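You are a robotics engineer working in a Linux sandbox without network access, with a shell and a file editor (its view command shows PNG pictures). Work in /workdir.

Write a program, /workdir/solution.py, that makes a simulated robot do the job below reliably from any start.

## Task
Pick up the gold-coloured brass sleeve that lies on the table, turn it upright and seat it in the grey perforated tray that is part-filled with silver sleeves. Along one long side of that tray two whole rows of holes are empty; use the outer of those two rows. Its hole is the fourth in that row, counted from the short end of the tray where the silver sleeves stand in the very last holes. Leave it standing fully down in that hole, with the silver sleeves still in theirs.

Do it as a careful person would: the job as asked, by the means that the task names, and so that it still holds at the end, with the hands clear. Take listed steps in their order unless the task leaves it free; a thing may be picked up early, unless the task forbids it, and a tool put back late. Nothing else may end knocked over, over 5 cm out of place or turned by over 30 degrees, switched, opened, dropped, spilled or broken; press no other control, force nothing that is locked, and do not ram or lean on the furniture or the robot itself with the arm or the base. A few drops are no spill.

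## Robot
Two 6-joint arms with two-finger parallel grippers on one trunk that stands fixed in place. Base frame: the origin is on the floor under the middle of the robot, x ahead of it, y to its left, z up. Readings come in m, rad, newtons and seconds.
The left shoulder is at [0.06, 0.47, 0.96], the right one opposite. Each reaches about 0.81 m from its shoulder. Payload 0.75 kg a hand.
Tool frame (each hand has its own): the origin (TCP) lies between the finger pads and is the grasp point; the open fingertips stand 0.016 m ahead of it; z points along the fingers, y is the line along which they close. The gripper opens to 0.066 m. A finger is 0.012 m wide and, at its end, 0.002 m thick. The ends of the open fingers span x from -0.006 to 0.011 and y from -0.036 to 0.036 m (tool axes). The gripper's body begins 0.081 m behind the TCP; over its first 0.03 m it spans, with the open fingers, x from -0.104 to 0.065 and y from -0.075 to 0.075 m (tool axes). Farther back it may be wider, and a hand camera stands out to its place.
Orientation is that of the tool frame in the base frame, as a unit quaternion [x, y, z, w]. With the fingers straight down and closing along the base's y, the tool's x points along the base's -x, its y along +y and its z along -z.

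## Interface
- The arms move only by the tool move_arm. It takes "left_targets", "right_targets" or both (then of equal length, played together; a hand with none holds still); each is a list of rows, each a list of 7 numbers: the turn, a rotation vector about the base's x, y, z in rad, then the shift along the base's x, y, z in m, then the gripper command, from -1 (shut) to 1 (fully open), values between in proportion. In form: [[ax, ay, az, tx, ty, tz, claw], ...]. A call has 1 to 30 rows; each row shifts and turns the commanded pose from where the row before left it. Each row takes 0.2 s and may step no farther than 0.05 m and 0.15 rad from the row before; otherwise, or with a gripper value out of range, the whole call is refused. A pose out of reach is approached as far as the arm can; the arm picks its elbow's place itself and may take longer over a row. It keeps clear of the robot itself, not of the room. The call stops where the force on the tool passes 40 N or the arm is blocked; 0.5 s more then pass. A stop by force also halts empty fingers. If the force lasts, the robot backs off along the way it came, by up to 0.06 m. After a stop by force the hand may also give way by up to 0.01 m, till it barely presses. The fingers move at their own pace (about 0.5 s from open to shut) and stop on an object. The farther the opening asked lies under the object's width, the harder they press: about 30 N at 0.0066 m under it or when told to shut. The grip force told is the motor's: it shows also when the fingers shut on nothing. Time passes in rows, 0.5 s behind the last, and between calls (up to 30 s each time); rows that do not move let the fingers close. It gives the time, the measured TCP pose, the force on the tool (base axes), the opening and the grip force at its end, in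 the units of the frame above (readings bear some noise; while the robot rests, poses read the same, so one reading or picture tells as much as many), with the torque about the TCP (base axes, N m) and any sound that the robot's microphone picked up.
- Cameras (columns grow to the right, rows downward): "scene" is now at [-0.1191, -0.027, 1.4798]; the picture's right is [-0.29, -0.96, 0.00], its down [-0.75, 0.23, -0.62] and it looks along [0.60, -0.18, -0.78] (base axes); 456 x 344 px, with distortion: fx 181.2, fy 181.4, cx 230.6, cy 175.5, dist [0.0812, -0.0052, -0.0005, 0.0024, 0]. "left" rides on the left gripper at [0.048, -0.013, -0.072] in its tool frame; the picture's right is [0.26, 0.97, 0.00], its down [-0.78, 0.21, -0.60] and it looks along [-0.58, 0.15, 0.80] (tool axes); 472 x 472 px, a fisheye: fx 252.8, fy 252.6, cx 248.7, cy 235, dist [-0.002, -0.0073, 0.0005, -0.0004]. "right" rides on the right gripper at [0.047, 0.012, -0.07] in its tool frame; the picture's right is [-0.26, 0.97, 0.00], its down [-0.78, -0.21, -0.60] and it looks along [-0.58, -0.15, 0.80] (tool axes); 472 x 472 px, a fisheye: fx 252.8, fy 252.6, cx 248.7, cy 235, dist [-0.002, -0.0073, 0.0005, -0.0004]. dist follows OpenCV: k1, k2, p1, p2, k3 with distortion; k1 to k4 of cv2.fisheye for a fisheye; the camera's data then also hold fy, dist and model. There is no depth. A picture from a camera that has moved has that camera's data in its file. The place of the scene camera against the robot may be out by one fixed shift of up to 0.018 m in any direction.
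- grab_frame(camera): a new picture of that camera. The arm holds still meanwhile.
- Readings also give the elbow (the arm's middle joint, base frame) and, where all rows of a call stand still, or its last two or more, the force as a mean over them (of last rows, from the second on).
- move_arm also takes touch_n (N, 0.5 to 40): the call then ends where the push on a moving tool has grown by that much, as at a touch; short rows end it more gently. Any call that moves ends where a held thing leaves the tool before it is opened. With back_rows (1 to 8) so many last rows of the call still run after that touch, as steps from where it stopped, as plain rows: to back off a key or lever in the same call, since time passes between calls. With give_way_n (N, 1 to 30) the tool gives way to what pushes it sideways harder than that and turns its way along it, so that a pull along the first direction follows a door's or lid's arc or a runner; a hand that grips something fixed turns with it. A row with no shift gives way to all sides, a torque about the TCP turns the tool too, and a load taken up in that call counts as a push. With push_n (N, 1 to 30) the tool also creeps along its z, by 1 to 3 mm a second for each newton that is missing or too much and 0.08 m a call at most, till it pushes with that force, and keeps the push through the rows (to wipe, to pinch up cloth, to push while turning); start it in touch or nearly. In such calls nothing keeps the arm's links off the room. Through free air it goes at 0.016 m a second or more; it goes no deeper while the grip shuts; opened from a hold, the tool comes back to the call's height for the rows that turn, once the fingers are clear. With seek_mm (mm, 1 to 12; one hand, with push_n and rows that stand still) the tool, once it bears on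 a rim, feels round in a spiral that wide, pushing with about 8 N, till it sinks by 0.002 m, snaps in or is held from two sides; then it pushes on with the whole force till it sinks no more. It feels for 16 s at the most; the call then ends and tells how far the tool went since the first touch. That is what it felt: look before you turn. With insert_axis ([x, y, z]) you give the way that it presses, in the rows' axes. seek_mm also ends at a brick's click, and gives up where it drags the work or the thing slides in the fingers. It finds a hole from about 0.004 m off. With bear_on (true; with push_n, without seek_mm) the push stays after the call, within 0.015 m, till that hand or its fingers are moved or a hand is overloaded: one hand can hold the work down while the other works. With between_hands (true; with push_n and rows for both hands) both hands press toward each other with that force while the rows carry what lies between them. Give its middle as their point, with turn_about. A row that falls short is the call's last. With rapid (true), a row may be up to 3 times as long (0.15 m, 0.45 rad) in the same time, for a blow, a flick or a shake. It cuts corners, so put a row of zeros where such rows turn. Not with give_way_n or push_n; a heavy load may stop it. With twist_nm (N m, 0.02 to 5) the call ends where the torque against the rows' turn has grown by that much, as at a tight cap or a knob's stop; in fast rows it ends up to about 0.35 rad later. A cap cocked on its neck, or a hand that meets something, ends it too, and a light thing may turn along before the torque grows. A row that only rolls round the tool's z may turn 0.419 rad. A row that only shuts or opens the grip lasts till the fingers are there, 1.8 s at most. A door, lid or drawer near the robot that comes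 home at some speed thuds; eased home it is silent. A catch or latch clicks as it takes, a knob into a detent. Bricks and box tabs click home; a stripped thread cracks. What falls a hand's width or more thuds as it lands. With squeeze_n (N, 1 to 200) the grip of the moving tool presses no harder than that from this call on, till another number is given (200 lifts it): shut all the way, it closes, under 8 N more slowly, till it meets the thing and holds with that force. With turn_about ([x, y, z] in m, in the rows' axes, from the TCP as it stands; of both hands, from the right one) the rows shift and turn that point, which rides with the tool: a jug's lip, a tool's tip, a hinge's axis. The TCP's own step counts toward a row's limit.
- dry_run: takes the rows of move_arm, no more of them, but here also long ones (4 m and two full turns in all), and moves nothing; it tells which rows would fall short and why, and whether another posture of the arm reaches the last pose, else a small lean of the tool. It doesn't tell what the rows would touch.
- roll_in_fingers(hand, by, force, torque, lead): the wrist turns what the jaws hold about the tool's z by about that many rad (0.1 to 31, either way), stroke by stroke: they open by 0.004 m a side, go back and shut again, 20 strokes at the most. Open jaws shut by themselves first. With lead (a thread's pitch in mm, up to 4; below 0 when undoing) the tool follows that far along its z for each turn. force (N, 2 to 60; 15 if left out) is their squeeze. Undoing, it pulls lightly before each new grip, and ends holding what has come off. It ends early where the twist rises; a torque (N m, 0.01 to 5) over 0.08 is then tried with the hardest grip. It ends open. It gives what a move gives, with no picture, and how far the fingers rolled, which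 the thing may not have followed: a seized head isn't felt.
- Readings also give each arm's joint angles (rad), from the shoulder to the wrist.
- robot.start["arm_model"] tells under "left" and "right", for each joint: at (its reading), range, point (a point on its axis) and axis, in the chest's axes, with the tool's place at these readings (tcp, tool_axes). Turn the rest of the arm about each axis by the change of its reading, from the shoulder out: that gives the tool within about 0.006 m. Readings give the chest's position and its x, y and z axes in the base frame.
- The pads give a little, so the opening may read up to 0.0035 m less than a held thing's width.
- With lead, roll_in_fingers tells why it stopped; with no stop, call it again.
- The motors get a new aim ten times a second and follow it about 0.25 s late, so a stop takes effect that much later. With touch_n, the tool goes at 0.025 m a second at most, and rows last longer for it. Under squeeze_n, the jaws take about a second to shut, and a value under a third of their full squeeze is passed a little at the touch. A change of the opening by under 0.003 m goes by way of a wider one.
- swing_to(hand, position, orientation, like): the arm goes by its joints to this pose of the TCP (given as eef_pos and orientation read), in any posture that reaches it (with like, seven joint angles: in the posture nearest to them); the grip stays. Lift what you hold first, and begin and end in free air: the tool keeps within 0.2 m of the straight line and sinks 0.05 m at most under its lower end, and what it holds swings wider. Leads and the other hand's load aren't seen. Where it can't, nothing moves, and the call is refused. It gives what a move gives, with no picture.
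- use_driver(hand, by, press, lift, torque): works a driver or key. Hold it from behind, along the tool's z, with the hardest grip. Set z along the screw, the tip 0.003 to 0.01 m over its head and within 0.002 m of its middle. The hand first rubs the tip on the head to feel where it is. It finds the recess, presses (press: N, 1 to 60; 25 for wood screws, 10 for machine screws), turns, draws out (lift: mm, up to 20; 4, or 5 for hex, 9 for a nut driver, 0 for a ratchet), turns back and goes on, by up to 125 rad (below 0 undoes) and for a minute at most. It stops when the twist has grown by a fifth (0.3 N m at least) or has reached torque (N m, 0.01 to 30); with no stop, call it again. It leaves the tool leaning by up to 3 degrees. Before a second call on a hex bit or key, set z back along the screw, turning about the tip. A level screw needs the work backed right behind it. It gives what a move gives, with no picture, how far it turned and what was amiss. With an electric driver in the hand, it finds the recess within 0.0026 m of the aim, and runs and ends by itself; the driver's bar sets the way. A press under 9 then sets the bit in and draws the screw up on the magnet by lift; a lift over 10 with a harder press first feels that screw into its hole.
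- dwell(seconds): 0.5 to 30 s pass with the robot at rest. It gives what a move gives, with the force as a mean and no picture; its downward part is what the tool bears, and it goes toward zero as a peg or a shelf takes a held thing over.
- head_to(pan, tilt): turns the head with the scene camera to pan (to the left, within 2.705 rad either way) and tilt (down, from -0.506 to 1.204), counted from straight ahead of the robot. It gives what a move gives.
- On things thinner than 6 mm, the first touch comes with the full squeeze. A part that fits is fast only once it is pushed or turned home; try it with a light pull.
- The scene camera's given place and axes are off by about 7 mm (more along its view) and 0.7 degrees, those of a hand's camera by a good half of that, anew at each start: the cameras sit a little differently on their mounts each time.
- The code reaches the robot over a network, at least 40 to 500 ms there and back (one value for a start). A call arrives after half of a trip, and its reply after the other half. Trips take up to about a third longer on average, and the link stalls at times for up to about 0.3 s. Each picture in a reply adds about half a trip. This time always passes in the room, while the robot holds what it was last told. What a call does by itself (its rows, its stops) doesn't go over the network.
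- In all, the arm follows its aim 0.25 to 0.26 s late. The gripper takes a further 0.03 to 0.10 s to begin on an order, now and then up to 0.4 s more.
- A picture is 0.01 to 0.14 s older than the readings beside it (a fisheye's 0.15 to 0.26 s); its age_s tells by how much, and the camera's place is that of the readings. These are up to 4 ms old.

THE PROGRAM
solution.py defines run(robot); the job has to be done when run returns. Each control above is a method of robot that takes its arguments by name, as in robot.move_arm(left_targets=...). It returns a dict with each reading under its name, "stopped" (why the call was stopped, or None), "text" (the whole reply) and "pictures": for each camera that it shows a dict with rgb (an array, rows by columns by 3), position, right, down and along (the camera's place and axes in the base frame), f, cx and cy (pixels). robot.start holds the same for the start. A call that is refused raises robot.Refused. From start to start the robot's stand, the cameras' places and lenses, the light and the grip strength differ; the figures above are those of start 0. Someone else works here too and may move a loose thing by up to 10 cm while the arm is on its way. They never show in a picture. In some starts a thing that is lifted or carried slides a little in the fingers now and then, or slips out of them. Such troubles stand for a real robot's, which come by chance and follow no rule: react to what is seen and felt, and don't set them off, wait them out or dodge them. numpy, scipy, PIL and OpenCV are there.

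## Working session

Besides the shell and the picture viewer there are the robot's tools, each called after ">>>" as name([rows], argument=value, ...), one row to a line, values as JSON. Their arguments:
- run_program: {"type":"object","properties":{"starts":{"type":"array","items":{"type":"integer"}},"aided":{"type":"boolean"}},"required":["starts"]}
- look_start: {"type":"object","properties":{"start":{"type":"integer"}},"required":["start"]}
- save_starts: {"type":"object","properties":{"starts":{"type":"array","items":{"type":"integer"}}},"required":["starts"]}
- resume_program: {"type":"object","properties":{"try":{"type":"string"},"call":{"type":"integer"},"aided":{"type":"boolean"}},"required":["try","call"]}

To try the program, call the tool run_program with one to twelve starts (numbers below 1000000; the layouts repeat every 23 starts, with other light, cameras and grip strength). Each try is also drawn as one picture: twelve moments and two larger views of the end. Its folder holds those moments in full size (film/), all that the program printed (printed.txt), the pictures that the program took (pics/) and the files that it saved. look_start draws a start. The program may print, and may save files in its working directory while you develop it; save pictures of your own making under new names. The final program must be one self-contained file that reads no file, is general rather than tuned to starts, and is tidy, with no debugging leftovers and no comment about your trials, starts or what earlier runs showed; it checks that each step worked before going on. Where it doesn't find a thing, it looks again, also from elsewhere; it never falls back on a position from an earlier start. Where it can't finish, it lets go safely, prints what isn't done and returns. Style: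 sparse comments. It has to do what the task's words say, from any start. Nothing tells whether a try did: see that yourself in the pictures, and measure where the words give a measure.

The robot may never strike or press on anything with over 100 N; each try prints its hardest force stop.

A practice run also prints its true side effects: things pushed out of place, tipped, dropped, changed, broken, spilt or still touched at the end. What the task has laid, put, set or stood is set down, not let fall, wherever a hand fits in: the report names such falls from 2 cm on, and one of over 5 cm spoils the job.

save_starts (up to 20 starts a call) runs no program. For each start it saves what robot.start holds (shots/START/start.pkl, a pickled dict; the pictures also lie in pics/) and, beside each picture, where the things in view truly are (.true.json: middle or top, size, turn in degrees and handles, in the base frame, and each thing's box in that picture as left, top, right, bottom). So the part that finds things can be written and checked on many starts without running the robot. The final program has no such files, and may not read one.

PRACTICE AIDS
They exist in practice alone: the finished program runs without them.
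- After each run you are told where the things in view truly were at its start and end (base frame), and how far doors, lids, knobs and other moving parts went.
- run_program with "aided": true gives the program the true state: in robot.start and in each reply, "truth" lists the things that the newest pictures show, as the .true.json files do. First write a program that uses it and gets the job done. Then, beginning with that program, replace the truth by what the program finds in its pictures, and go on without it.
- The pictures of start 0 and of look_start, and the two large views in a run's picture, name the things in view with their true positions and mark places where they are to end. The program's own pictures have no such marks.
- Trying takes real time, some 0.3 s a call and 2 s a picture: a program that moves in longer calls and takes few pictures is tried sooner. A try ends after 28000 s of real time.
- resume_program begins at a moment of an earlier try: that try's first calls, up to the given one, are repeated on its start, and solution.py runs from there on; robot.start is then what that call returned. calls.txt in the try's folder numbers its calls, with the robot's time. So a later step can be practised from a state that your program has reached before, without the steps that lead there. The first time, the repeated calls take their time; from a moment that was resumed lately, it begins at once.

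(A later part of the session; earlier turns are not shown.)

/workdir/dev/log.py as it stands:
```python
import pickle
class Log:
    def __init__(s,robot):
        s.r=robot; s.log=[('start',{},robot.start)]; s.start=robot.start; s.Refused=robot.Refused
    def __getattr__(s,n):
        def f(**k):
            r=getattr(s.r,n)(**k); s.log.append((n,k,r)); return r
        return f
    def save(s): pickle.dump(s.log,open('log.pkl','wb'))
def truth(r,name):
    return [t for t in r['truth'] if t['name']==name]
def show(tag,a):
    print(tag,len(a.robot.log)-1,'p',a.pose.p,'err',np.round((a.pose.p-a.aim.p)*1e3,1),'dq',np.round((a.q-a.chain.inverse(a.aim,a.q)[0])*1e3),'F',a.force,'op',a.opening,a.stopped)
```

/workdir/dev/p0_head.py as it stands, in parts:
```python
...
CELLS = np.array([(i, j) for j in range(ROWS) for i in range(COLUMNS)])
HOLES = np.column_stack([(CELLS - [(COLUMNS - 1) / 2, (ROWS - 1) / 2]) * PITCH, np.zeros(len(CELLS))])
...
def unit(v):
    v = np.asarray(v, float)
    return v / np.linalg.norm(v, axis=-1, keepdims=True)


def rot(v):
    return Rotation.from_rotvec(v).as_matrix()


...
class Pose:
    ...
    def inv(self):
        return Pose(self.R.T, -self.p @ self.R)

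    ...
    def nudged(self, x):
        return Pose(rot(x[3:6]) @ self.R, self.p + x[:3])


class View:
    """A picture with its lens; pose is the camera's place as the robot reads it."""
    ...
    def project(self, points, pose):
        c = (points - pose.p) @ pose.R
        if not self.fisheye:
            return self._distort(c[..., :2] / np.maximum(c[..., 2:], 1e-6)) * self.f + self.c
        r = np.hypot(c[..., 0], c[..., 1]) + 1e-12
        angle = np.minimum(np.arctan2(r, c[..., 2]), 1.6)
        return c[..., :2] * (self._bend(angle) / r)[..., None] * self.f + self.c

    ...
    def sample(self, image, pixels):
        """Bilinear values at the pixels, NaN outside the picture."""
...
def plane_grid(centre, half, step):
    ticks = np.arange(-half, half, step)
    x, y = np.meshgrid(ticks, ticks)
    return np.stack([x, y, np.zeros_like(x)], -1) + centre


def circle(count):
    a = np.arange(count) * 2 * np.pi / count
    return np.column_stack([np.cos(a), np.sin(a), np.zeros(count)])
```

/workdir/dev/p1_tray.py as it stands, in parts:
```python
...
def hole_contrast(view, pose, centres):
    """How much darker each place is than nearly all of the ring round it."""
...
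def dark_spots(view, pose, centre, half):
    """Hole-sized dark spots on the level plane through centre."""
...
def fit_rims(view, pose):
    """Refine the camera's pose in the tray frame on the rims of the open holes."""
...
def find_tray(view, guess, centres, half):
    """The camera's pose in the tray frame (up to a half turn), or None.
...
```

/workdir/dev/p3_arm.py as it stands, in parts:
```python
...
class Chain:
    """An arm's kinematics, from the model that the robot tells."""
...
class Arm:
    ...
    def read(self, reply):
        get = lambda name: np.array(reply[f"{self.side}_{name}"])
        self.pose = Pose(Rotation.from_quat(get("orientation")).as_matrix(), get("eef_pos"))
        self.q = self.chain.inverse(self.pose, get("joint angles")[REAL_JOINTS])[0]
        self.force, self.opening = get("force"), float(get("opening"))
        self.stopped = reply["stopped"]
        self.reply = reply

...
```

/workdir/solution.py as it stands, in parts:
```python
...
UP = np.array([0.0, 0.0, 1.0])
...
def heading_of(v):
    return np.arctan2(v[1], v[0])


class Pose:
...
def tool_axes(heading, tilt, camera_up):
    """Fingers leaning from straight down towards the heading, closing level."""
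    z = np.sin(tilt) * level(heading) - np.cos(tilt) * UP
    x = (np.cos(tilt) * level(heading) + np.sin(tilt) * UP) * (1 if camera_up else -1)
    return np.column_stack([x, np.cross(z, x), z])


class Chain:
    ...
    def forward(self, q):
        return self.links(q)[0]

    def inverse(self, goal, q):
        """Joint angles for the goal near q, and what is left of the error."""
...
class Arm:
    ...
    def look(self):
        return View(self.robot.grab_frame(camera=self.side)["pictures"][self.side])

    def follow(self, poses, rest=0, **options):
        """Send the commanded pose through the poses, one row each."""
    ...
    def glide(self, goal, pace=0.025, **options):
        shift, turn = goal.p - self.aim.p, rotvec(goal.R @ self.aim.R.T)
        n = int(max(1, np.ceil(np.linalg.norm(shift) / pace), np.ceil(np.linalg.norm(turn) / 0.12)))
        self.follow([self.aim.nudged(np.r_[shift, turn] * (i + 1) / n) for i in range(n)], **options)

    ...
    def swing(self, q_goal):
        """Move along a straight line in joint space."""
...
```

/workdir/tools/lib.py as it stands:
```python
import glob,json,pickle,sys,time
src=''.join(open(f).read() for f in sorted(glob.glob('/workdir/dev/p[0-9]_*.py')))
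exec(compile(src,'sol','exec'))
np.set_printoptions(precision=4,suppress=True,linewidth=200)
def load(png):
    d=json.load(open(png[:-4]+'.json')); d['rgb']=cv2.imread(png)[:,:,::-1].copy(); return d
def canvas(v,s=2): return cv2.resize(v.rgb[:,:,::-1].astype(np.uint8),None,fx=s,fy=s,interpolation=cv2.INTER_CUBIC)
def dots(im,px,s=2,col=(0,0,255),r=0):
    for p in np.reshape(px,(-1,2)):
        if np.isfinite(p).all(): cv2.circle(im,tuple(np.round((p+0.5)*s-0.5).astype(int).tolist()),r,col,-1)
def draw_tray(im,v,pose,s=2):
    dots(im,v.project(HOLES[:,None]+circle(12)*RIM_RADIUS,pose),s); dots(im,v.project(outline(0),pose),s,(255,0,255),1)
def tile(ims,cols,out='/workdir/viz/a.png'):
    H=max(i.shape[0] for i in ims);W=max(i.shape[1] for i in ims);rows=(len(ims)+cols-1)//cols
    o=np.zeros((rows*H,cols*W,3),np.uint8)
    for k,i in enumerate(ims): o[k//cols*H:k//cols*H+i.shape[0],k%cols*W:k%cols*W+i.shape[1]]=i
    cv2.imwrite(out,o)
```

View /workdir/viz/a.png

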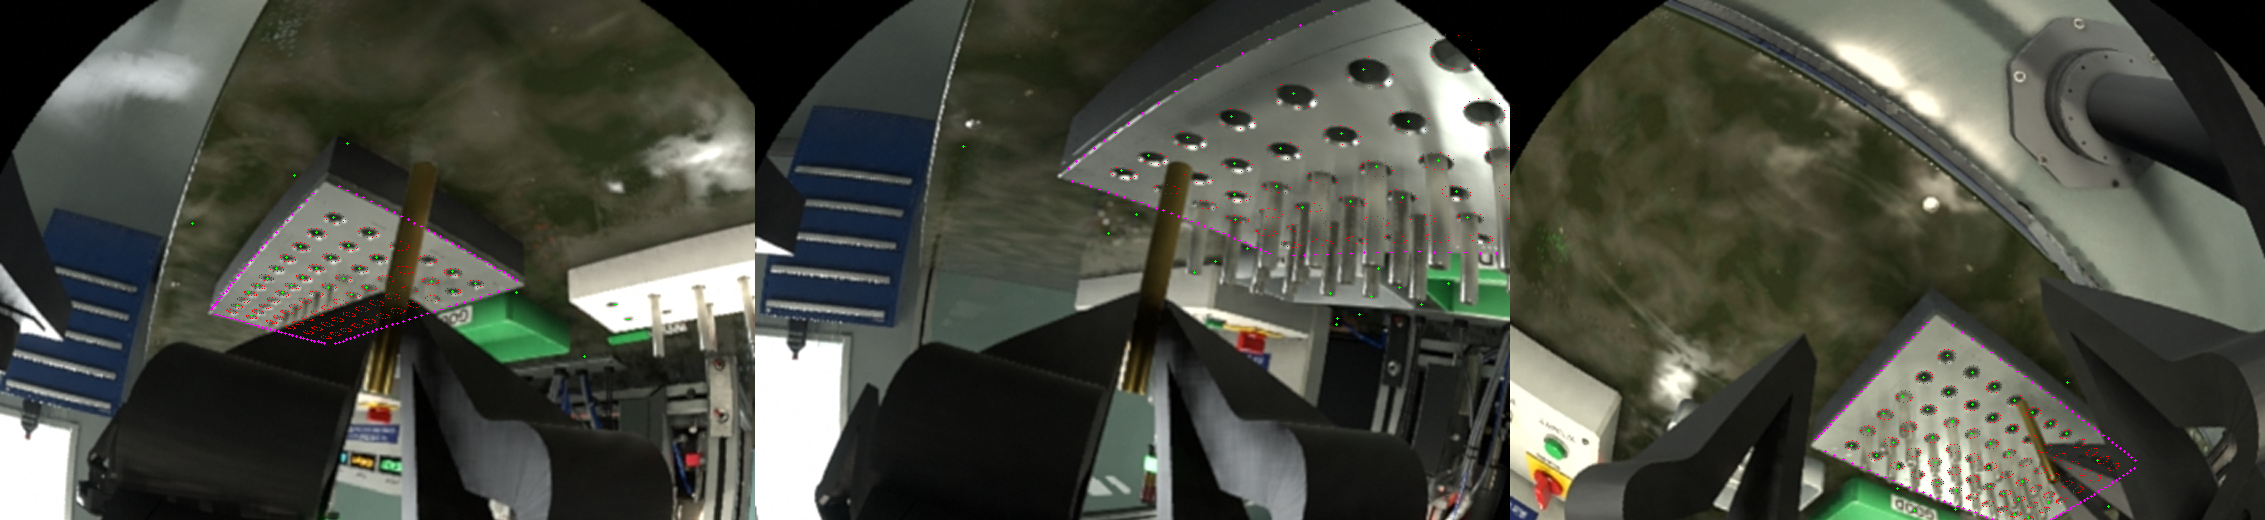

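```bash
cd /workdir; cat > dev/e3.py <<'E'
def run(robot):
    np.set_printoptions(precision=4,suppress=True,linewidth=200)
    robot=Log(robot)
    try:
        L=Arm(robot,'left');R=Arm(robot,'right')
        b=np.array(truth(robot.start,'brass sleeve')[0]['centre']); h=np.array(truth(robot.start,'front row tray hole')[0]['top'])+[0,0,0.031]
        tilt=np.radians(32); G=np.array([0.001,0,0.0125])
        R.glide(Pose(tool_axes(0.9,0.1,False),h+[-0.06,-0.18,0.14]))
        hd=heading_of(h-L.chain.shoulder)
        Rm=tool_axes(hd,np.pi/2-tilt,False)
        goal=Pose(Rm,h+UP*(0.051+0.06)-Rm@G)
        q1,e=L.chain.inverse(goal,np.array([1,0.8,0.8,0,0.5,0]))
        L.swing(q1)
        qc=q1.copy()
        def cmd(j,d,look=True,rest=0):
            qc[j]+=d
            L.follow([L.chain.forward(qc)],rest)
            print(j,len(robot.log)-1,'qc',np.round((qc-q1)*1e3,1),'q',np.round((L.q-q1)*1e3,1),L.force)
            if look: L.look()
        cmd(0,0); cmd(0,0,rest=5); 
        for j,st,n in ((1,0.012,7),(2,0.012,7),(0,0.002,7),(4,0.008,6),(5,0.008,6),(3,0.008,6)):
            sg=-1 if j in (1,2,4) else 1
            for i in range(n): cmd(j,sg*st)
            for i in range(n+2): cmd(j,-sg*st)
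            for i in range(2): cmd(j,sg*st)
    finally:
        robot.save()
E
cat dev/p[0-3]*.py dev/log.py dev/e3.py > solution.py
```

```text
(no output)
```

>>> run_program(starts=[0], aided=true)

```text
start 0: the program ran to its end; ended at 110 s after 210 calls; force stops 0; side effects: none; picture: runs/006_start0/film.png
truly, at the start (base frame, m): brass sleeve middle [0.438, 0.099, 0.784], turned -90.0 degrees; front row tray hole top [0.415, -0.194, 0.782], turned -90.0 degrees; metal sleeve middle [0.481, -0.084, 0.814], turned 94.0 degrees; metal sleeve middle [0.503, -0.061, 0.814], turned -82.0 degrees; metal sleeve middle [0.459, -0.106, 0.814], turned -67.0 degrees; metal sleeve middle [0.503, -0.084, 0.814], turned -59.0 degrees; metal sleeve middle [0.481, -0.106, 0.814], turned 117.0 degrees; metal sleeve middle [0.459, -0.128, 0.814], turned -44.0 degrees; metal sleeve middle [0.481, -0.128, 0.814], turned 140.0 degrees; metal sleeve middle [0.459, -0.15, 0.814], turned -21.0 degrees; part-filled sleeve tray middle [0.47, -0.15, 0.796], turned -90.0 degrees; metal sleeve middle [0.459, -0.172, 0.814], turned 2.0 degrees; metal sleeve middle [0.503, -0.15, 0.814], turned 10.0 degrees; metal sleeve middle [0.622, 0.054, 0.818], turned 30.0 degrees; metal sleeve middle [0.622, 0.09, 0.818], turned -10.0 degrees; metal sleeve middle [0.481, -0.172, 0.814], turned 163.0 degrees
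truly, at the end (base frame, m): front row tray hole top [0.415, -0.194, 0.782], turned -90.0 degrees; metal sleeve middle [0.459, -0.194, 0.814], turned 25.0 degrees; metal sleeve middle [0.459, -0.172, 0.814], turned 2.0 degrees; metal sleeve middle [0.459, -0.216, 0.814], turned 48.0 degrees; metal sleeve middle [0.459, -0.15, 0.814], turned -21.0 degrees; metal sleeve middle [0.481, -0.194, 0.814], turned -174.0 degrees; metal sleeve middle [0.481, -0.172, 0.814], turned 163.0 degrees; metal sleeve middle [0.481, -0.216, 0.814], turned -151.0 degrees; metal sleeve middle [0.459, -0.128, 0.814], turned -44.0 degrees; metal sleeve middle [0.459, -0.261, 0.814], turned 71.0 degrees; metal sleeve middle [0.481, -0.239, 0.814], turned -128.0 degrees; metal sleeve middle [0.503, -0.194, 0.814], turned 56.0 degrees; metal sleeve middle [0.481, -0.128, 0.814], turned 140.0 degrees; part-filled sleeve tray middle [0.47, -0.15, 0.796], turned -90.0 degrees; metal sleeve middle [0.459, -0.106, 0.814], turned -67.0 degrees; metal sleeve middle [0.503, -0.172, 0.814], turned 33.0 degrees
3.5 -28.5] [-13.8  22.4  -2.2]
5 157 qc [ 0.  0.  0.  0.  0. 48.] q [ -7.2  11.3   5.5  61.    6.7 -18.5] [-1.2  2.2  0.4]
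5 159 qc [ 0.  0.  0.  0.  0. 40.] q [-6.2 11.4  5.4 50.4  5.3 -8. ] [-1.5  2.8 -0.1]
5 161 qc [ 0.  0.  0.  0.  0. 32.] q [ -6.7  11.5   4.7  55.7   6.4 -25.5] [  8.4 -12.8   1.1]
5 163 qc [ 0.  0.  0.  0.  0. 24.] q [ -6.8  11.3   5.6  55.9   4.7 -27.8] [-1.6  3.8 -0.1]
5 165 qc [ 0.  0.  0.  0.  0. 16.] q [ -6.9  10.6   7.5  65.9   2.4 -49.6] [  6.6 -12.9   1.8]
5 167 qc [0. 0. 0. 0. 0. 8.] q [ -6.4  11.7   4.7  59.    5.6 -42.8] [-3.5  6.4  0.6]
5 169 qc [0. 0. 0. 0. 0. 0.] q [ -6.3  11.6   4.8  60.3   5.2 -60. ] [-3.   3.9 -0.2]
5 171 qc [ 0.  0.  0.  0.  0. -8.] q [ -6.3  11.5   4.7  60.2   5.4 -60. ] [-2.7  4.4  0.7]
5 173 qc [  0.   0.   0.   0.   0. -16.] q [ -6.9  10.3   7.8  68.    1.7 -79.6] [-3.7  3.9  0.2]
5 175 qc [ 0.  0.  0.  0.  0. -8.] q [ -6.9  10.    8.1  78.8   5.  -84. ] [-4.8  7.8 -2. ]
5 177 qc [0. 0. 0. 0. 0. 0.] q [ -6.4  12.3   2.   58.2  11.6 -62.2] [-1.4  3.5 -0.1]
3 179 qc [0. 0. 0. 8. 0. 0.] q [ -6.9  10.3   7.4  80.9   5.6 -72.2] [  7.7 -13.7   2. ]
3 181 qc [ 0.  0.  0. 16.  0.  0.] q [ -6.6  10.7   7.2  72.6  -4.4 -53.5] [ 2.  -3.4 -0.8]
3 183 qc [ 0.  0.  0. 24.  0.  0.] q [ -7.3  10.6   6.3  85.    1.8 -63.6] [-3.5  5.2 -1.2]
3 185 qc [ 0.  0.  0. 32.  0.  0.] q [ -6.5  10.1   7.9  89.    0.7 -55.7] [-3.7  5.5 -0.4]
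3 187 qc [ 0.  0.  0. 40.  0.  0.] q [ -7.    9.6   8.5  99.    2.5 -60.1] [-4.1  5.2 -1.3]
3 189 qc [ 0.  0.  0. 48.  0.  0.] q [ -6.8  10.2   6.7 103.7   5.5 -56.9] [-3.4  5.9 -1.3]
3 191 qc [ 0.  0.  0. 40.  0.  0.] q [ -7.3  10.7   6.5 112.3   4.3 -66.7] [-1.9  1.4 -0.2]
3 193 qc [ 0.  0.  0. 32.  0.  0.] q [ -6.1  10.3   6.8  87.8   1.6 -54.3] [  7.1 -12.4   1.6]
3 195 qc [ 0.  0.  0. 24.  0.  0.] q [ -6.8  10.1   8.5  89.1  -0.2 -61.2] [-3.7  6.7 -1.6]
3 197 qc [ 0.  0.  0. 16.  0.  0.] q [ -7.2  11.7   4.6  82.6   4.9 -61.6] [-3.1  7.  -1.1]
3 199 qc [0. 0. 0. 8. 0. 0.] q [ -6.4  11.7   4.8  68.5   5.1 -54.7] [-3.   6.1 -1.8]
3 201 qc [0. 0. 0. 0. 0. 0.] q [ -6.7  11.    5.9  54.9   1.  -54.7] [  8.9 -15.5   2.4]
3 203 qc [ 0.  0.  0. -8.  0.  0.] q [ -6.8  10.9   6.8  47.8   0.7 -56. ] [  9.1 -14.6   2.3]
3 205 qc [  0.   0.   0. -16.   0.   0.] q [ -7.3  11.6   4.7  44.6   3.8 -59.9] [  6.3 -11.4   0.5]
3 207 qc [ 0.  0.  0. -8.  0.  0.] q [ -6.3  11.    6.9  41.2   2.1 -49.5] [-2.8  5.3 -1.3]
3 209 qc [0. 0. 0. 0. 0. 0.] q [ -6.9  11.6   6.5  55.5   2.8 -57.3] [-2.4  3.7 -0.5]
```

```bash
cd /workdir; cat > /tmp/t.py <<'E'
exec(open('tools/lib.py').read())
np.set_printoptions(precision=1,suppress=True,linewidth=200,floatmode='fixed')
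log=pickle.load(open('runs/006_start0/log.pkl','rb'))
K=Chain(log[0][2],'left')
lines=[l for l in open('runs/006_start0/printed.txt')]
import re
T=None;first=None
for l in lines:
    j,n=map(int,l.split()[:2]); qc=np.array(re.findall(r'\[([^\]]*)\]',l)[0].split(),float); q=np.array(re.findall(r'\[([^\]]*)\]',l)[1].split(),float)
    r=log[n][2]; v=View(log[n+1][2]['pictures']['left'])
    tool=Pose(Rotation.from_quat(r['left_orientation']).as_matrix(),r['left_eef_pos'])
    if T is None:
        p=find_tray(v,v.pose,[np.array([0.47,-0.15,0.813+d]) for d in (-0.02,0,0.02)],0.2)
        mount=tool.inv()@v.pose
    else:
        p,_=fit_rims(v,T.inv()@v.pose)
    T=v.pose@p.inv()
    if first is None: first=T; h=unit((tool.p-K.shoulder)*[1,1,0]); F=np.array([h,np.cross(UP,h),UP]); tip0=v.pose(mount.inv()([0.043,0,0.04]))
    true=(first@p)(mount.inv()([0.043,0,0.04])); read=v.pose(mount.inv()([0.043,0,0.04]))
    if j in (0,1,2,4): print(j,'%5.0f'%qc[j],q[[0,1,2,4]],'read',F@(read-tip0)*1e3,'true-read',F@(true-read)*1e3)
E
python3 /tmp/t.py
```

```text
0     0 [-7.8 -7.9 19.3  2.3] read [0.0 0.0 0.0] true-read [ 0.0 -0.0  0.0]
0     0 [-8.1 -7.4 17.6  1.9] read [ 0.4 -0.2  0.5] true-read [ 0.1  0.2 -0.2]
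1   -12 [-7.4 -6.9 13.2  3.4] read [ 1.3 -0.5  1.7] true-read [-0.4  0.2 -1.4]
1   -24 [-6.5 -5.8  9.0  0.5] read [ 2.4 -0.3  3.6] true-read [-0.9  0.3 -1.5]Traceback (most recent call last):
  File "/tmp/t.py", line 17, in <module>
    T=v.pose@p.inv()
             ^^^^^
AttributeError: 'NoneType' object has no attribute 'inv'
```

```bash
cd /workdir; python3 - <<'E'
s=open('/tmp/t.py').read()
s=s.replace("        p,_=fit_rims(v,T.inv()@v.pose)\n","""        p=find_tray(v,T.inv()@v.pose,[np.zeros(3)],0.17)
        if p is None: print('lost',getattr(v,'options',0)); continue
        if (p.R@(T.inv()@v.pose).R.T)[0,0]<0: p=Pose(rot(UP*np.pi))@p
""").replace("'true-read',F@(true-read)*1e3)","'true-read',F@(true-read)*1e3,v.count)")
open('/tmp/t.py','w').write(s)
E
python3 /tmp/t.py
```

```text
0     0 [-7.8 -7.9 19.3  2.3] read [0.0 0.0 0.0] true-read [ 0.0 -0.0  0.0] 14
0     0 [-8.1 -7.4 17.6  1.9] read [ 0.4 -0.2  0.5] true-read [ 0.1  0.2 -0.2] 13
1   -12 [-7.4 -6.9 13.2  3.4] read [ 1.3 -0.5  1.7] true-read [-0.4  0.2 -1.3] 14
1   -24 [-6.5 -5.8  9.0  0.5] read [ 2.4 -0.3  3.6] true-read [-1.0  0.2 -1.2] 12
1   -36 [-5.8 -6.1  9.3  2.1] read [ 1.6 -0.0  3.3] true-read [ 0.4  0.0 -0.3] 12
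1   -48 [-6.1 -6.9  5.3 10.8] read [ 1.4 -0.5  4.3] true-read [ 0.3  0.9 -0.3] 12
1   -60 [ -7.2 -17.0   5.6   9.8] read [ 2.8 -1.5 12.2] true-read [-0.1  0.8 -0.6] 13
lost 0
lost 0
lost 0
lost 0
lost 0
lost 0
lost 0
lost 0
1     0 [-6.4 -4.5  4.1  5.7] read [ 2.3 -1.4  3.8] true-read [0.4 0.1 0.5] 12
1    12 [-6.5 -0.8 11.8 -4.1] read [ 2.1 -1.8 -1.0] true-read [0.0 0.2 0.7] 14
1    24 [-6.6 10.2 13.1 -4.1] read [  0.5  -1.6 -10.4] true-read [ 0.3 -0.8  1.6] 15
1    12 [-6.4  8.8 24.6 -8.2] read [ -0.6  -1.9 -13.5] true-read [-0.0 -0.6 -0.3] 17
1     0 [-6.5  8.4 26.0 -8.1] read [ -0.8  -1.7 -13.8] true-read [-0.3 -0.9 -0.3] 17
2   -12 [-6.7 10.4 12.5 -0.6] read [  0.6  -2.1 -10.0] true-read [-0.6 -0.6 -1.3] 17
2   -24 [-7.0 10.4  3.3 -3.1] read [ 2.8 -1.2 -4.9] true-read [-1.4 -0.8 -2.0] 15
lost [(np.float64(1.051437497138977), np.float32(0.2)), (np.float64(0.8946597576141357), np.float32(0.18794009)), (np.float64(0.786202073097229), np.float32(0.14831153))]
lost 0
lost 0
lost 0
lost 0
lost 0
lost 0
lost 0
lost 0
lost 0
2   -12 [ -6.8  10.1 -11.9   1.0] read [ 5.4 -0.7  1.3] true-read [ 0.2  0.1 -0.2] 11
2     0 [-6.1  9.8 -2.9  1.4] read [ 3.1 -0.6 -3.6] true-read [ 0.3 -0.3  1.0] 13
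2    12 [-7.0 11.2  5.5  7.0] read [ 0.3 -0.6 -9.0] true-read [ 0.2 -0.7  0.5] 16
2    24 [-6.6  9.6 22.9  2.5] read [ -2.4  -0.7 -15.4] true-read [ 0.1 -1.1  0.8] 18
2    12 [-5.9 11.1 10.1 14.5] read [ -1.7  -0.7 -12.5] true-read [-0.3 -0.6 -0.2] 17
2     0 [-5.9  9.7 11.5  6.9] read [ -0.6  -0.5 -10.6] true-read [-0.0 -0.8 -0.4] 17
0     2 [-4.3 11.3  7.1  8.2] read [-0.3 -0.9 -9.9] true-read [ 0.1 -0.5 -0.5] 16
0     4 [-4.0 10.9  9.4  4.2] read [ 0.1 -2.0 -9.8] true-read [-0.3 -0.5 -0.1] 16
0     6 [-2.8 11.5  7.2  6.2] read [-0.1 -3.4 -9.5] true-read [-0.3 -0.6  0.1] 15
0     8 [0.6 9.7 6.7 8.0] read [ 0.3 -5.5 -8.4] true-read [-0.3 -0.4 -0.1] 16
0    10 [2.4 9.6 6.4 7.5] read [ 0.2 -6.9 -8.5] true-read [-0.0 -0.3  0.7] 16
0    12 [ 4.8 11.0  2.4 12.2] read [ 0.5 -8.8 -8.0] true-read [-0.1  0.3  0.1] 16
0    14 [ 6.8 11.0  2.5 12.2] read [  0.3 -10.1  -8.2] true-read [ 0.2 -0.2  0.7] 16
0    12 [ 7.0 10.8  3.4 10.1] read [  0.3 -10.4  -8.2] true-read [ 0.2 -0.6  0.7] 16
0    10 [ 6.7 10.5  4.7  8.1] read [  0.4 -10.8  -8.1] true-read [ 0.1 -0.5  0.8] 16
0     8 [ 5.6 10.7  5.2  3.8] read [ 1.0 -9.4 -7.8] true-read [-0.0 -0.8  0.8] 16
0     6 [ 3.2 11.7  2.3  7.9] read [ 1.0 -7.7 -7.8] true-read [-0.1 -0.5  0.4] 15
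0     4 [ 0.6 11.7  2.3  8.0] read [ 0.9 -6.3 -7.9] true-read [-0.1 -0.4  0.4] 16
0     2 [-2.3 10.1  6.4  5.0] read [ 0.9 -4.6 -8.1] true-read [-0.0 -0.8 -0.0] 15
0     0 [-2.7 10.6  8.9  0.9] read [ 0.9 -3.5 -9.0] true-read [-0.2 -1.0  0.3] 16
0    -2 [-5.3 10.9  9.5 -0.1] read [ 0.8 -1.9 -9.0] true-read [-0.1 -0.9 -0.1] 15
0    -4 [-7.0 11.1  8.3  0.8] read [ 0.9 -0.7 -9.0] true-read [-0.4 -1.1 -0.1] 15
0    -2 [-7.2 10.5  9.4 -0.4] read [ 1.0 -0.2 -8.8] true-read [-0.4 -0.8 -0.2] 15
0     0 [-7.5 10.9  8.3  0.4] read [ 1.0  0.0 -8.7] true-read [-0.3 -0.7 -0.2] 15
4    -8 [-6.6 11.6  3.5  5.3] read [ 1.1  0.2 -7.9] true-read [-0.2 -0.7 -0.4] 15
4   -16 [-7.4 10.8  4.6 -8.2] read [ 3.3  0.2 -5.7] true-read [-0.4 -0.6 -0.2] 14
4   -24 [ -6.8  10.3   5.8 -15.6] read [ 4.4 -0.5 -4.4] true-read [-0.4 -0.4 -0.3] 13
4   -32 [ -6.6  11.4   3.4 -18.9] read [ 5.2  0.2 -3.4] true-read [-0.2 -0.5 -0.5] 12
lost [(np.float64(1.187917137145996), np.float32(0.23396231)), (np.float64(0.537838625907898), np.float32(0.062127717)), (np.float64(0.4572271704673767), np.float32(0.104308434))]
4   -48 [ -6.5  10.9   5.0 -38.0] read [ 8.2 -0.3 -0.2] true-read [-0.6 -0.2 -0.9] 13
4   -40 [ -6.6  10.5   8.0 -41.5] read [ 7.9 -1.0 -0.7] true-read [-0.1 -0.3 -0.2] 11
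4   -32 [ -6.6  10.9   7.1 -31.1] read [ 6.5 -1.1 -2.5] true-read [-0.3 -0.4 -0.4] 12
4   -24 [ -7.1   9.7   9.7 -25.6] read [ 5.3 -1.3 -4.0] true-read [ 0.0 -0.3  0.2] 11
4   -16 [ -6.8  10.0   9.3 -16.6] read [ 4.0 -1.4 -5.4] true-read [-0.3 -0.2 -0.4] 13
4    -8 [-6.8 10.7  6.9 -7.0] read [ 2.6 -1.3 -6.7] true-read [ 0.0 -0.6  0.1] 14
4     0 [-6.8 10.9  5.3  0.4] read [ 1.8  0.7 -7.8] true-read [-0.5 -1.1  0.3] 15
4     8 [-6.9 11.0  6.2  4.2] read [ 0.7 -1.1 -8.6] true-read [ 0.0 -0.3  0.1] 15
4    16 [-6.5 11.3  5.5 12.9] read [ -0.7  -1.3 -10.0] true-read [ 0.3 -0.6  0.1] 16
4     8 [-6.6 11.3  5.7 14.2] read [ -0.7  -1.5 -10.1] true-read [-0.3 -0.6 -0.3] 16
4     0 [-7.2 10.6  6.4  2.3] read [ 1.6 -1.8 -7.6] true-read [-1.6 -0.3 -1.7] 16
```

```bash
cd /workdir; cat > /tmp/t2.py <<'E'
exec(open('tools/lib.py').read())
log=pickle.load(open('runs/006_start0/log.pkl','rb'))
pics=[r['pictures']['left'] for n,k,r in log if n=='grab_frame']
ims=[]
for i in (9,30):
    v=View(pics[i]); im=canvas(v,3)
    sp=dark_spots(v,v.pose,np.array([0.47,-0.15,0.803]),0.2)
    dots(im,v.project(sp,v.pose),3,(0,255,0),1); ims.append(im[:600,480:])
v=View(load('runs/005_start0/pics/045_left.png')); ims.append(canvas(v,3)[:600,480:])
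v=View(load('runs/005_start0/pics/046_right.png')); ims.append(canvas(v,5)[880:1480,1030:1966])
tile(ims,2)
E
python3 /tmp/t2.py
```

```text
(no output)
```

View /workdir/viz/a.png

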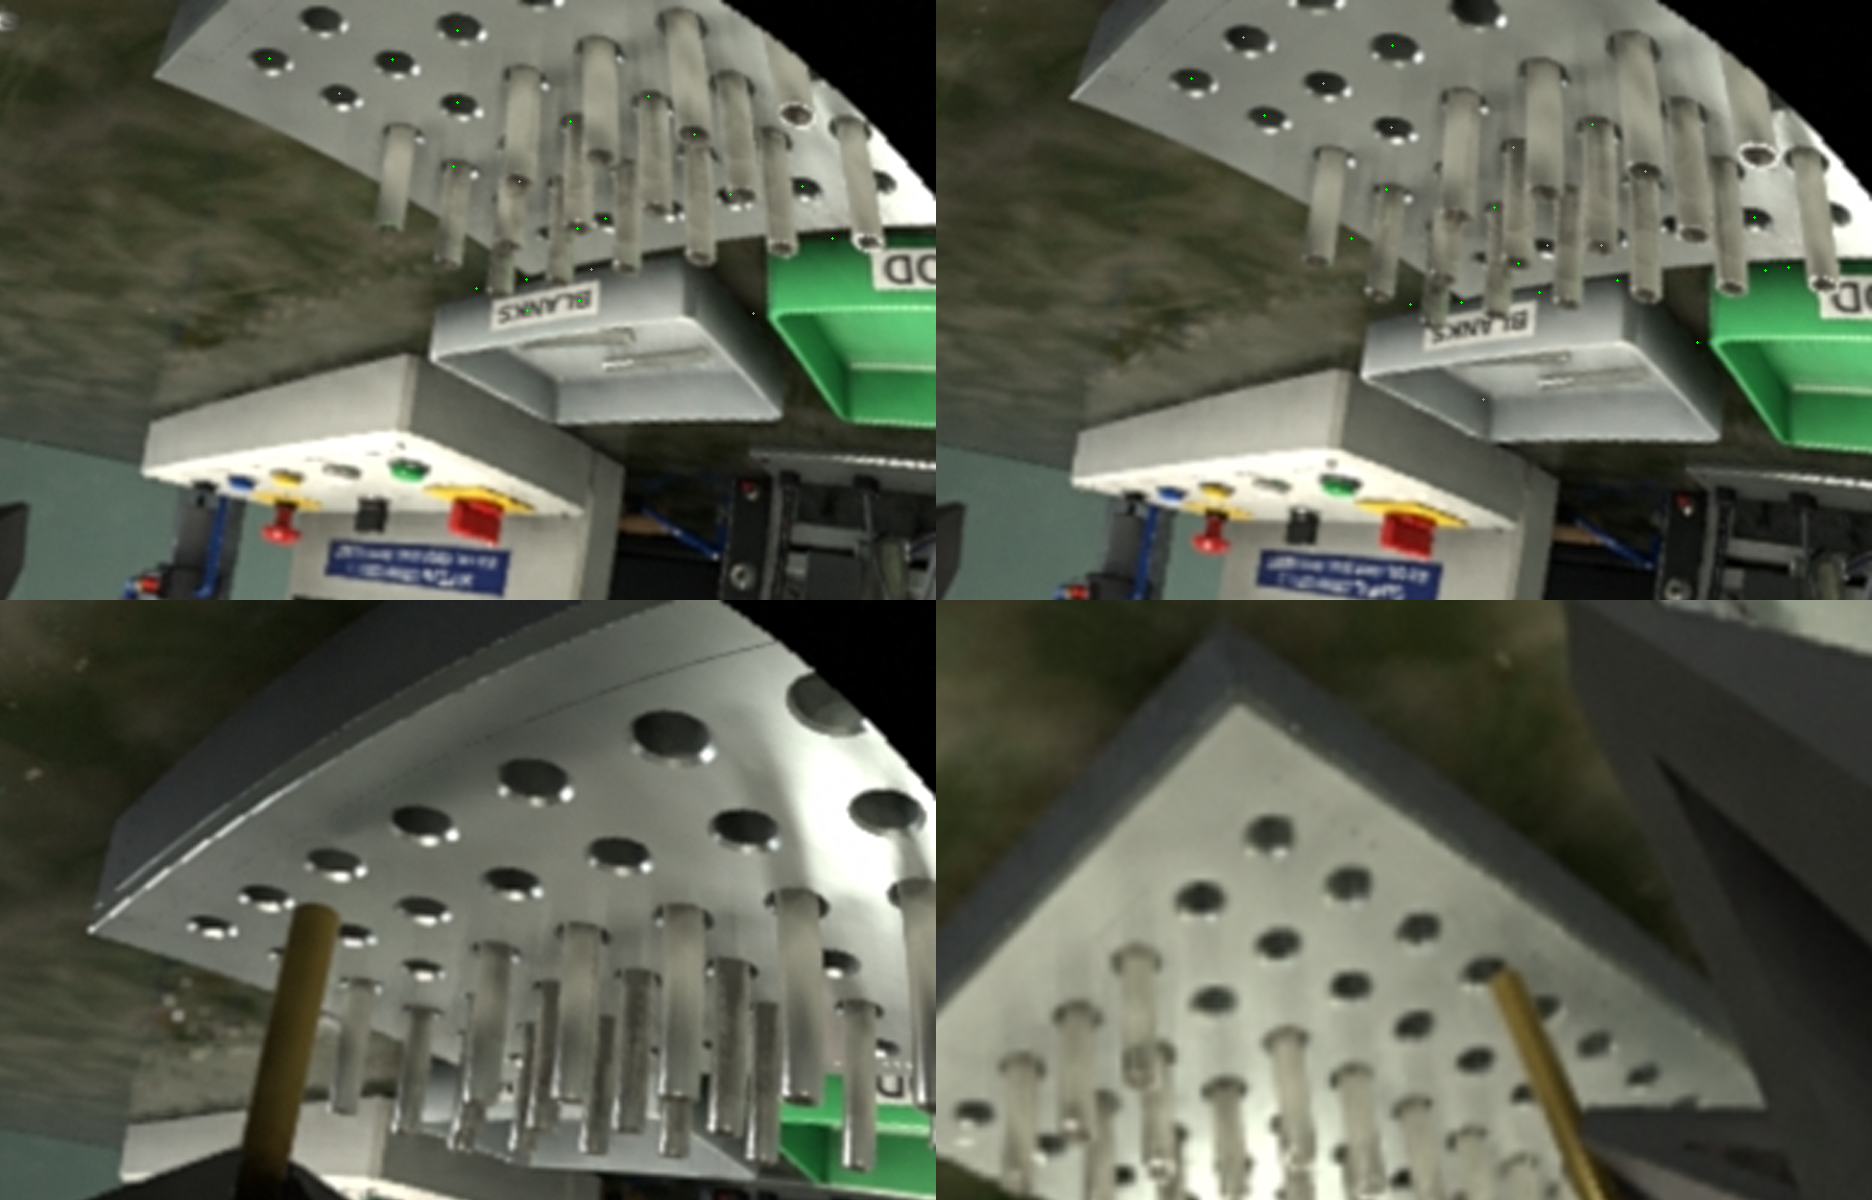

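```bash
cd /workdir; cat > /tmp/t2.py <<'E'
exec(open('tools/lib.py').read())
log=pickle.load(open('runs/006_start0/log.pkl','rb'))
pics=[r['pictures']['left'] for n,k,r in log if n=='grab_frame']
views=[View(pics[i]) for i in (17,34,60)]+[View(load(f)) for f in ('runs/005_start0/pics/045_left.png','runs/004_start0/pics/047_right.png','runs/004_start0/pics/050_right.png','runs/005_start0/pics/046_right.png')]
ims=[]
for v in views:
    pose=find_tray(v,v.pose,[np.array([0.47,-0.15,0.813+d]) for d in (-0.02,0,0.02)],0.2)
    if (v.pose@pose.inv()).R[0,1]<0: pose=Pose(rot(UP*np.pi))@pose
    spokes,radii=circle(32),np.linspace(0.002,0.009,36)
    for it in range(3):
        holes=HOLES[(hole_contrast(v,pose,HOLES)>0.15)&(CELLS[:,1]<2)]
        val=np.exp(v.sample(v.grey,v.project(holes[:,None,None]+spokes[None,:,None]*radii[:,None],pose)))
        plate=np.median(val[...,-6:],axis=-1,keepdims=True); dark=np.median(val[...,:4],axis=(1,2),keepdims=True)
        n=(val-dark)/(plate-dark)
        k=np.argmax(n>0.5,-1); a=np.take_along_axis(n,k[...,None]-1,-1)[...,0]; b=np.take_along_axis(n,k[...,None],-1)[...,0]
        rad=radii[k]-(b-0.5)/(b-a)*0.0002
        good=(k>0)&(n.max(-1)<1.25)&np.isfinite(n).all(-1)
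        pts=(holes[:,None]+spokes*rad[...,None])[good]; cen=np.broadcast_to(holes[:,None],good.shape+(3,))[good]; out=np.broadcast_to(spokes,good.shape+(3,))[good]
        px=v.project(pts,pose)
        tg=unit(v.project(pts+1e-4*np.cross(UP,out),pose)-px); dr=(v.project(pts+1e-4*out,pose)-px)/1e-4
        sc=np.abs(tg[:,0]*dr[:,1]-tg[:,1]*dr[:,0])
        rays=v.rays(px,Pose())
        def f(x):
            P=pose.nudged(x); d=rays@P.R.T
            r=lambda z:np.linalg.norm((P.p+d*(z-P.p[2])/d[:,2:]-cen)[:,:2],axis=1)
            return np.maximum(r(0)-x[6]-x[7],r(-x[7])-x[6])*sc
        fit=least_squares(f,np.r_[np.zeros(6),0.005,0.0007],loss='cauchy',f_scale=0.3,x_scale='jac'); pose=pose.nudged(fit.x)
    print(len(holes),good.sum(),fit.x[6:]*1e3,np.median(np.abs(fit.fun)),pose.p, np.median(np.linalg.norm(px-v.project(cen,pose),axis=1)))
    row=[]
    for i in range(1,7):
        g=plane_grid(HOLES[i],0.009,0.00015); im=np.nan_to_num(v.sample(v.rgb,v.project(g,pose)))[:,:,::-1].astype(np.uint8).copy()
        cv2.circle(im,(60,60),round(5/0.15),(0,0,255),1); row.append(im)
    ims+=row
tile(ims[:6]+ims[18:],6)
E
python3 /tmp/t2.py
```

```text
9 213 [4.7558 1.2298] 0.1214724542585402 [-0.0365 -0.1226  0.1054] 6.325611838291239
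9 209 [4.7771 1.1361] 0.12299554606183499 [-0.0366 -0.1221  0.1059] 6.2581716092336395Traceback (most recent call last):
  File "/tmp/t2.py", line 8, in <module>
    if (v.pose@pose.inv()).R[0,1]<0: pose=Pose(rot(UP*np.pi))@pose
               ^^^^^^^^
AttributeError: 'NoneType' object has no attribute 'inv'
```

View /workdir/viz/a.png

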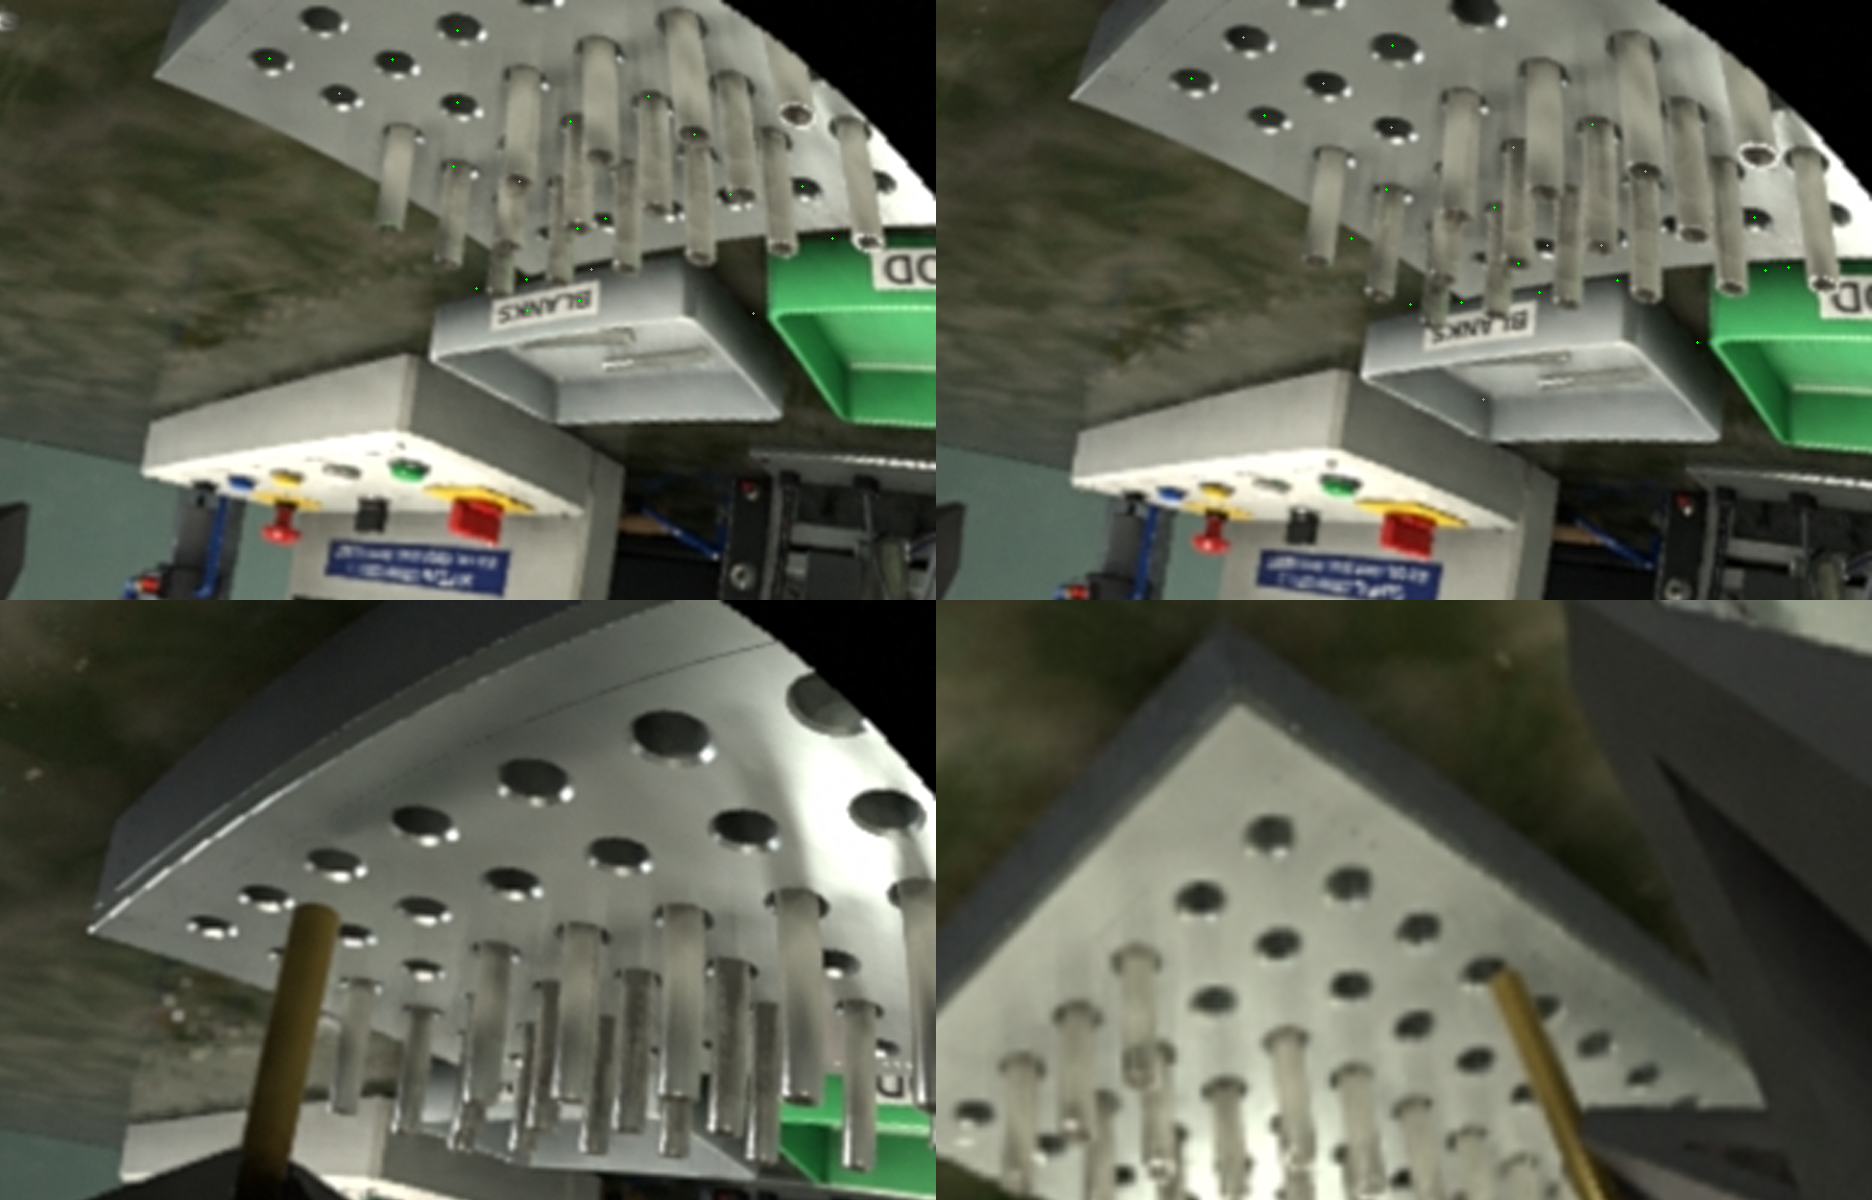

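```bash
cd /workdir; sed -i 's/^    if (v.pose@pose.inv()).R/    if pose is None: print("none",getattr(v,"options",0)); continue\n&/; s/tile(ims\[:6\]+ims\[18:\],6)/tile(ims[:6]+ims[12:],6,"viz\/c.png")/' /tmp/t2.py; python3 /tmp/t2.py && echo ok
```

```text
9 213 [4.7558 1.2298] 0.1214724542585402 [-0.0365 -0.1226  0.1054] 6.325611838291239
9 209 [4.7771 1.1361] 0.12299554606183499 [-0.0366 -0.1221  0.1059] 6.2581716092336395
none [(np.float64(1.17646005153656), np.float32(0.23333333)), (np.float64(0.5432268261909485), np.float32(0.070743114)), (np.float64(0.539750337600708), np.float32(0.11822861))]
9 201 [4.768  0.9486] 0.16704160472489313 [-0.0353 -0.1248  0.0686] 7.957742932999401Traceback (most recent call last):
  File "/tmp/t2.py", line 14, in <module>
    plate=np.median(val[...,-6:],axis=-1,keepdims=True); dark=np.median(val[...,:4],axis=(1,2),keepdims=True)
                                                              ~~~~~~~~~^^^^^^^^^^^^^^^^^^^^^^^^^^^^^^^^^^^^^^
    return _ureduce(a, func=_median, keepdims=keepdims, axis=axis, out=out,
                    overwrite_input=overwrite_input)
    a = a.reshape(a.shape[:nkeep] + (-1,))
ValueError: cannot reshape array of size 0 into shape (0,newaxis)
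```

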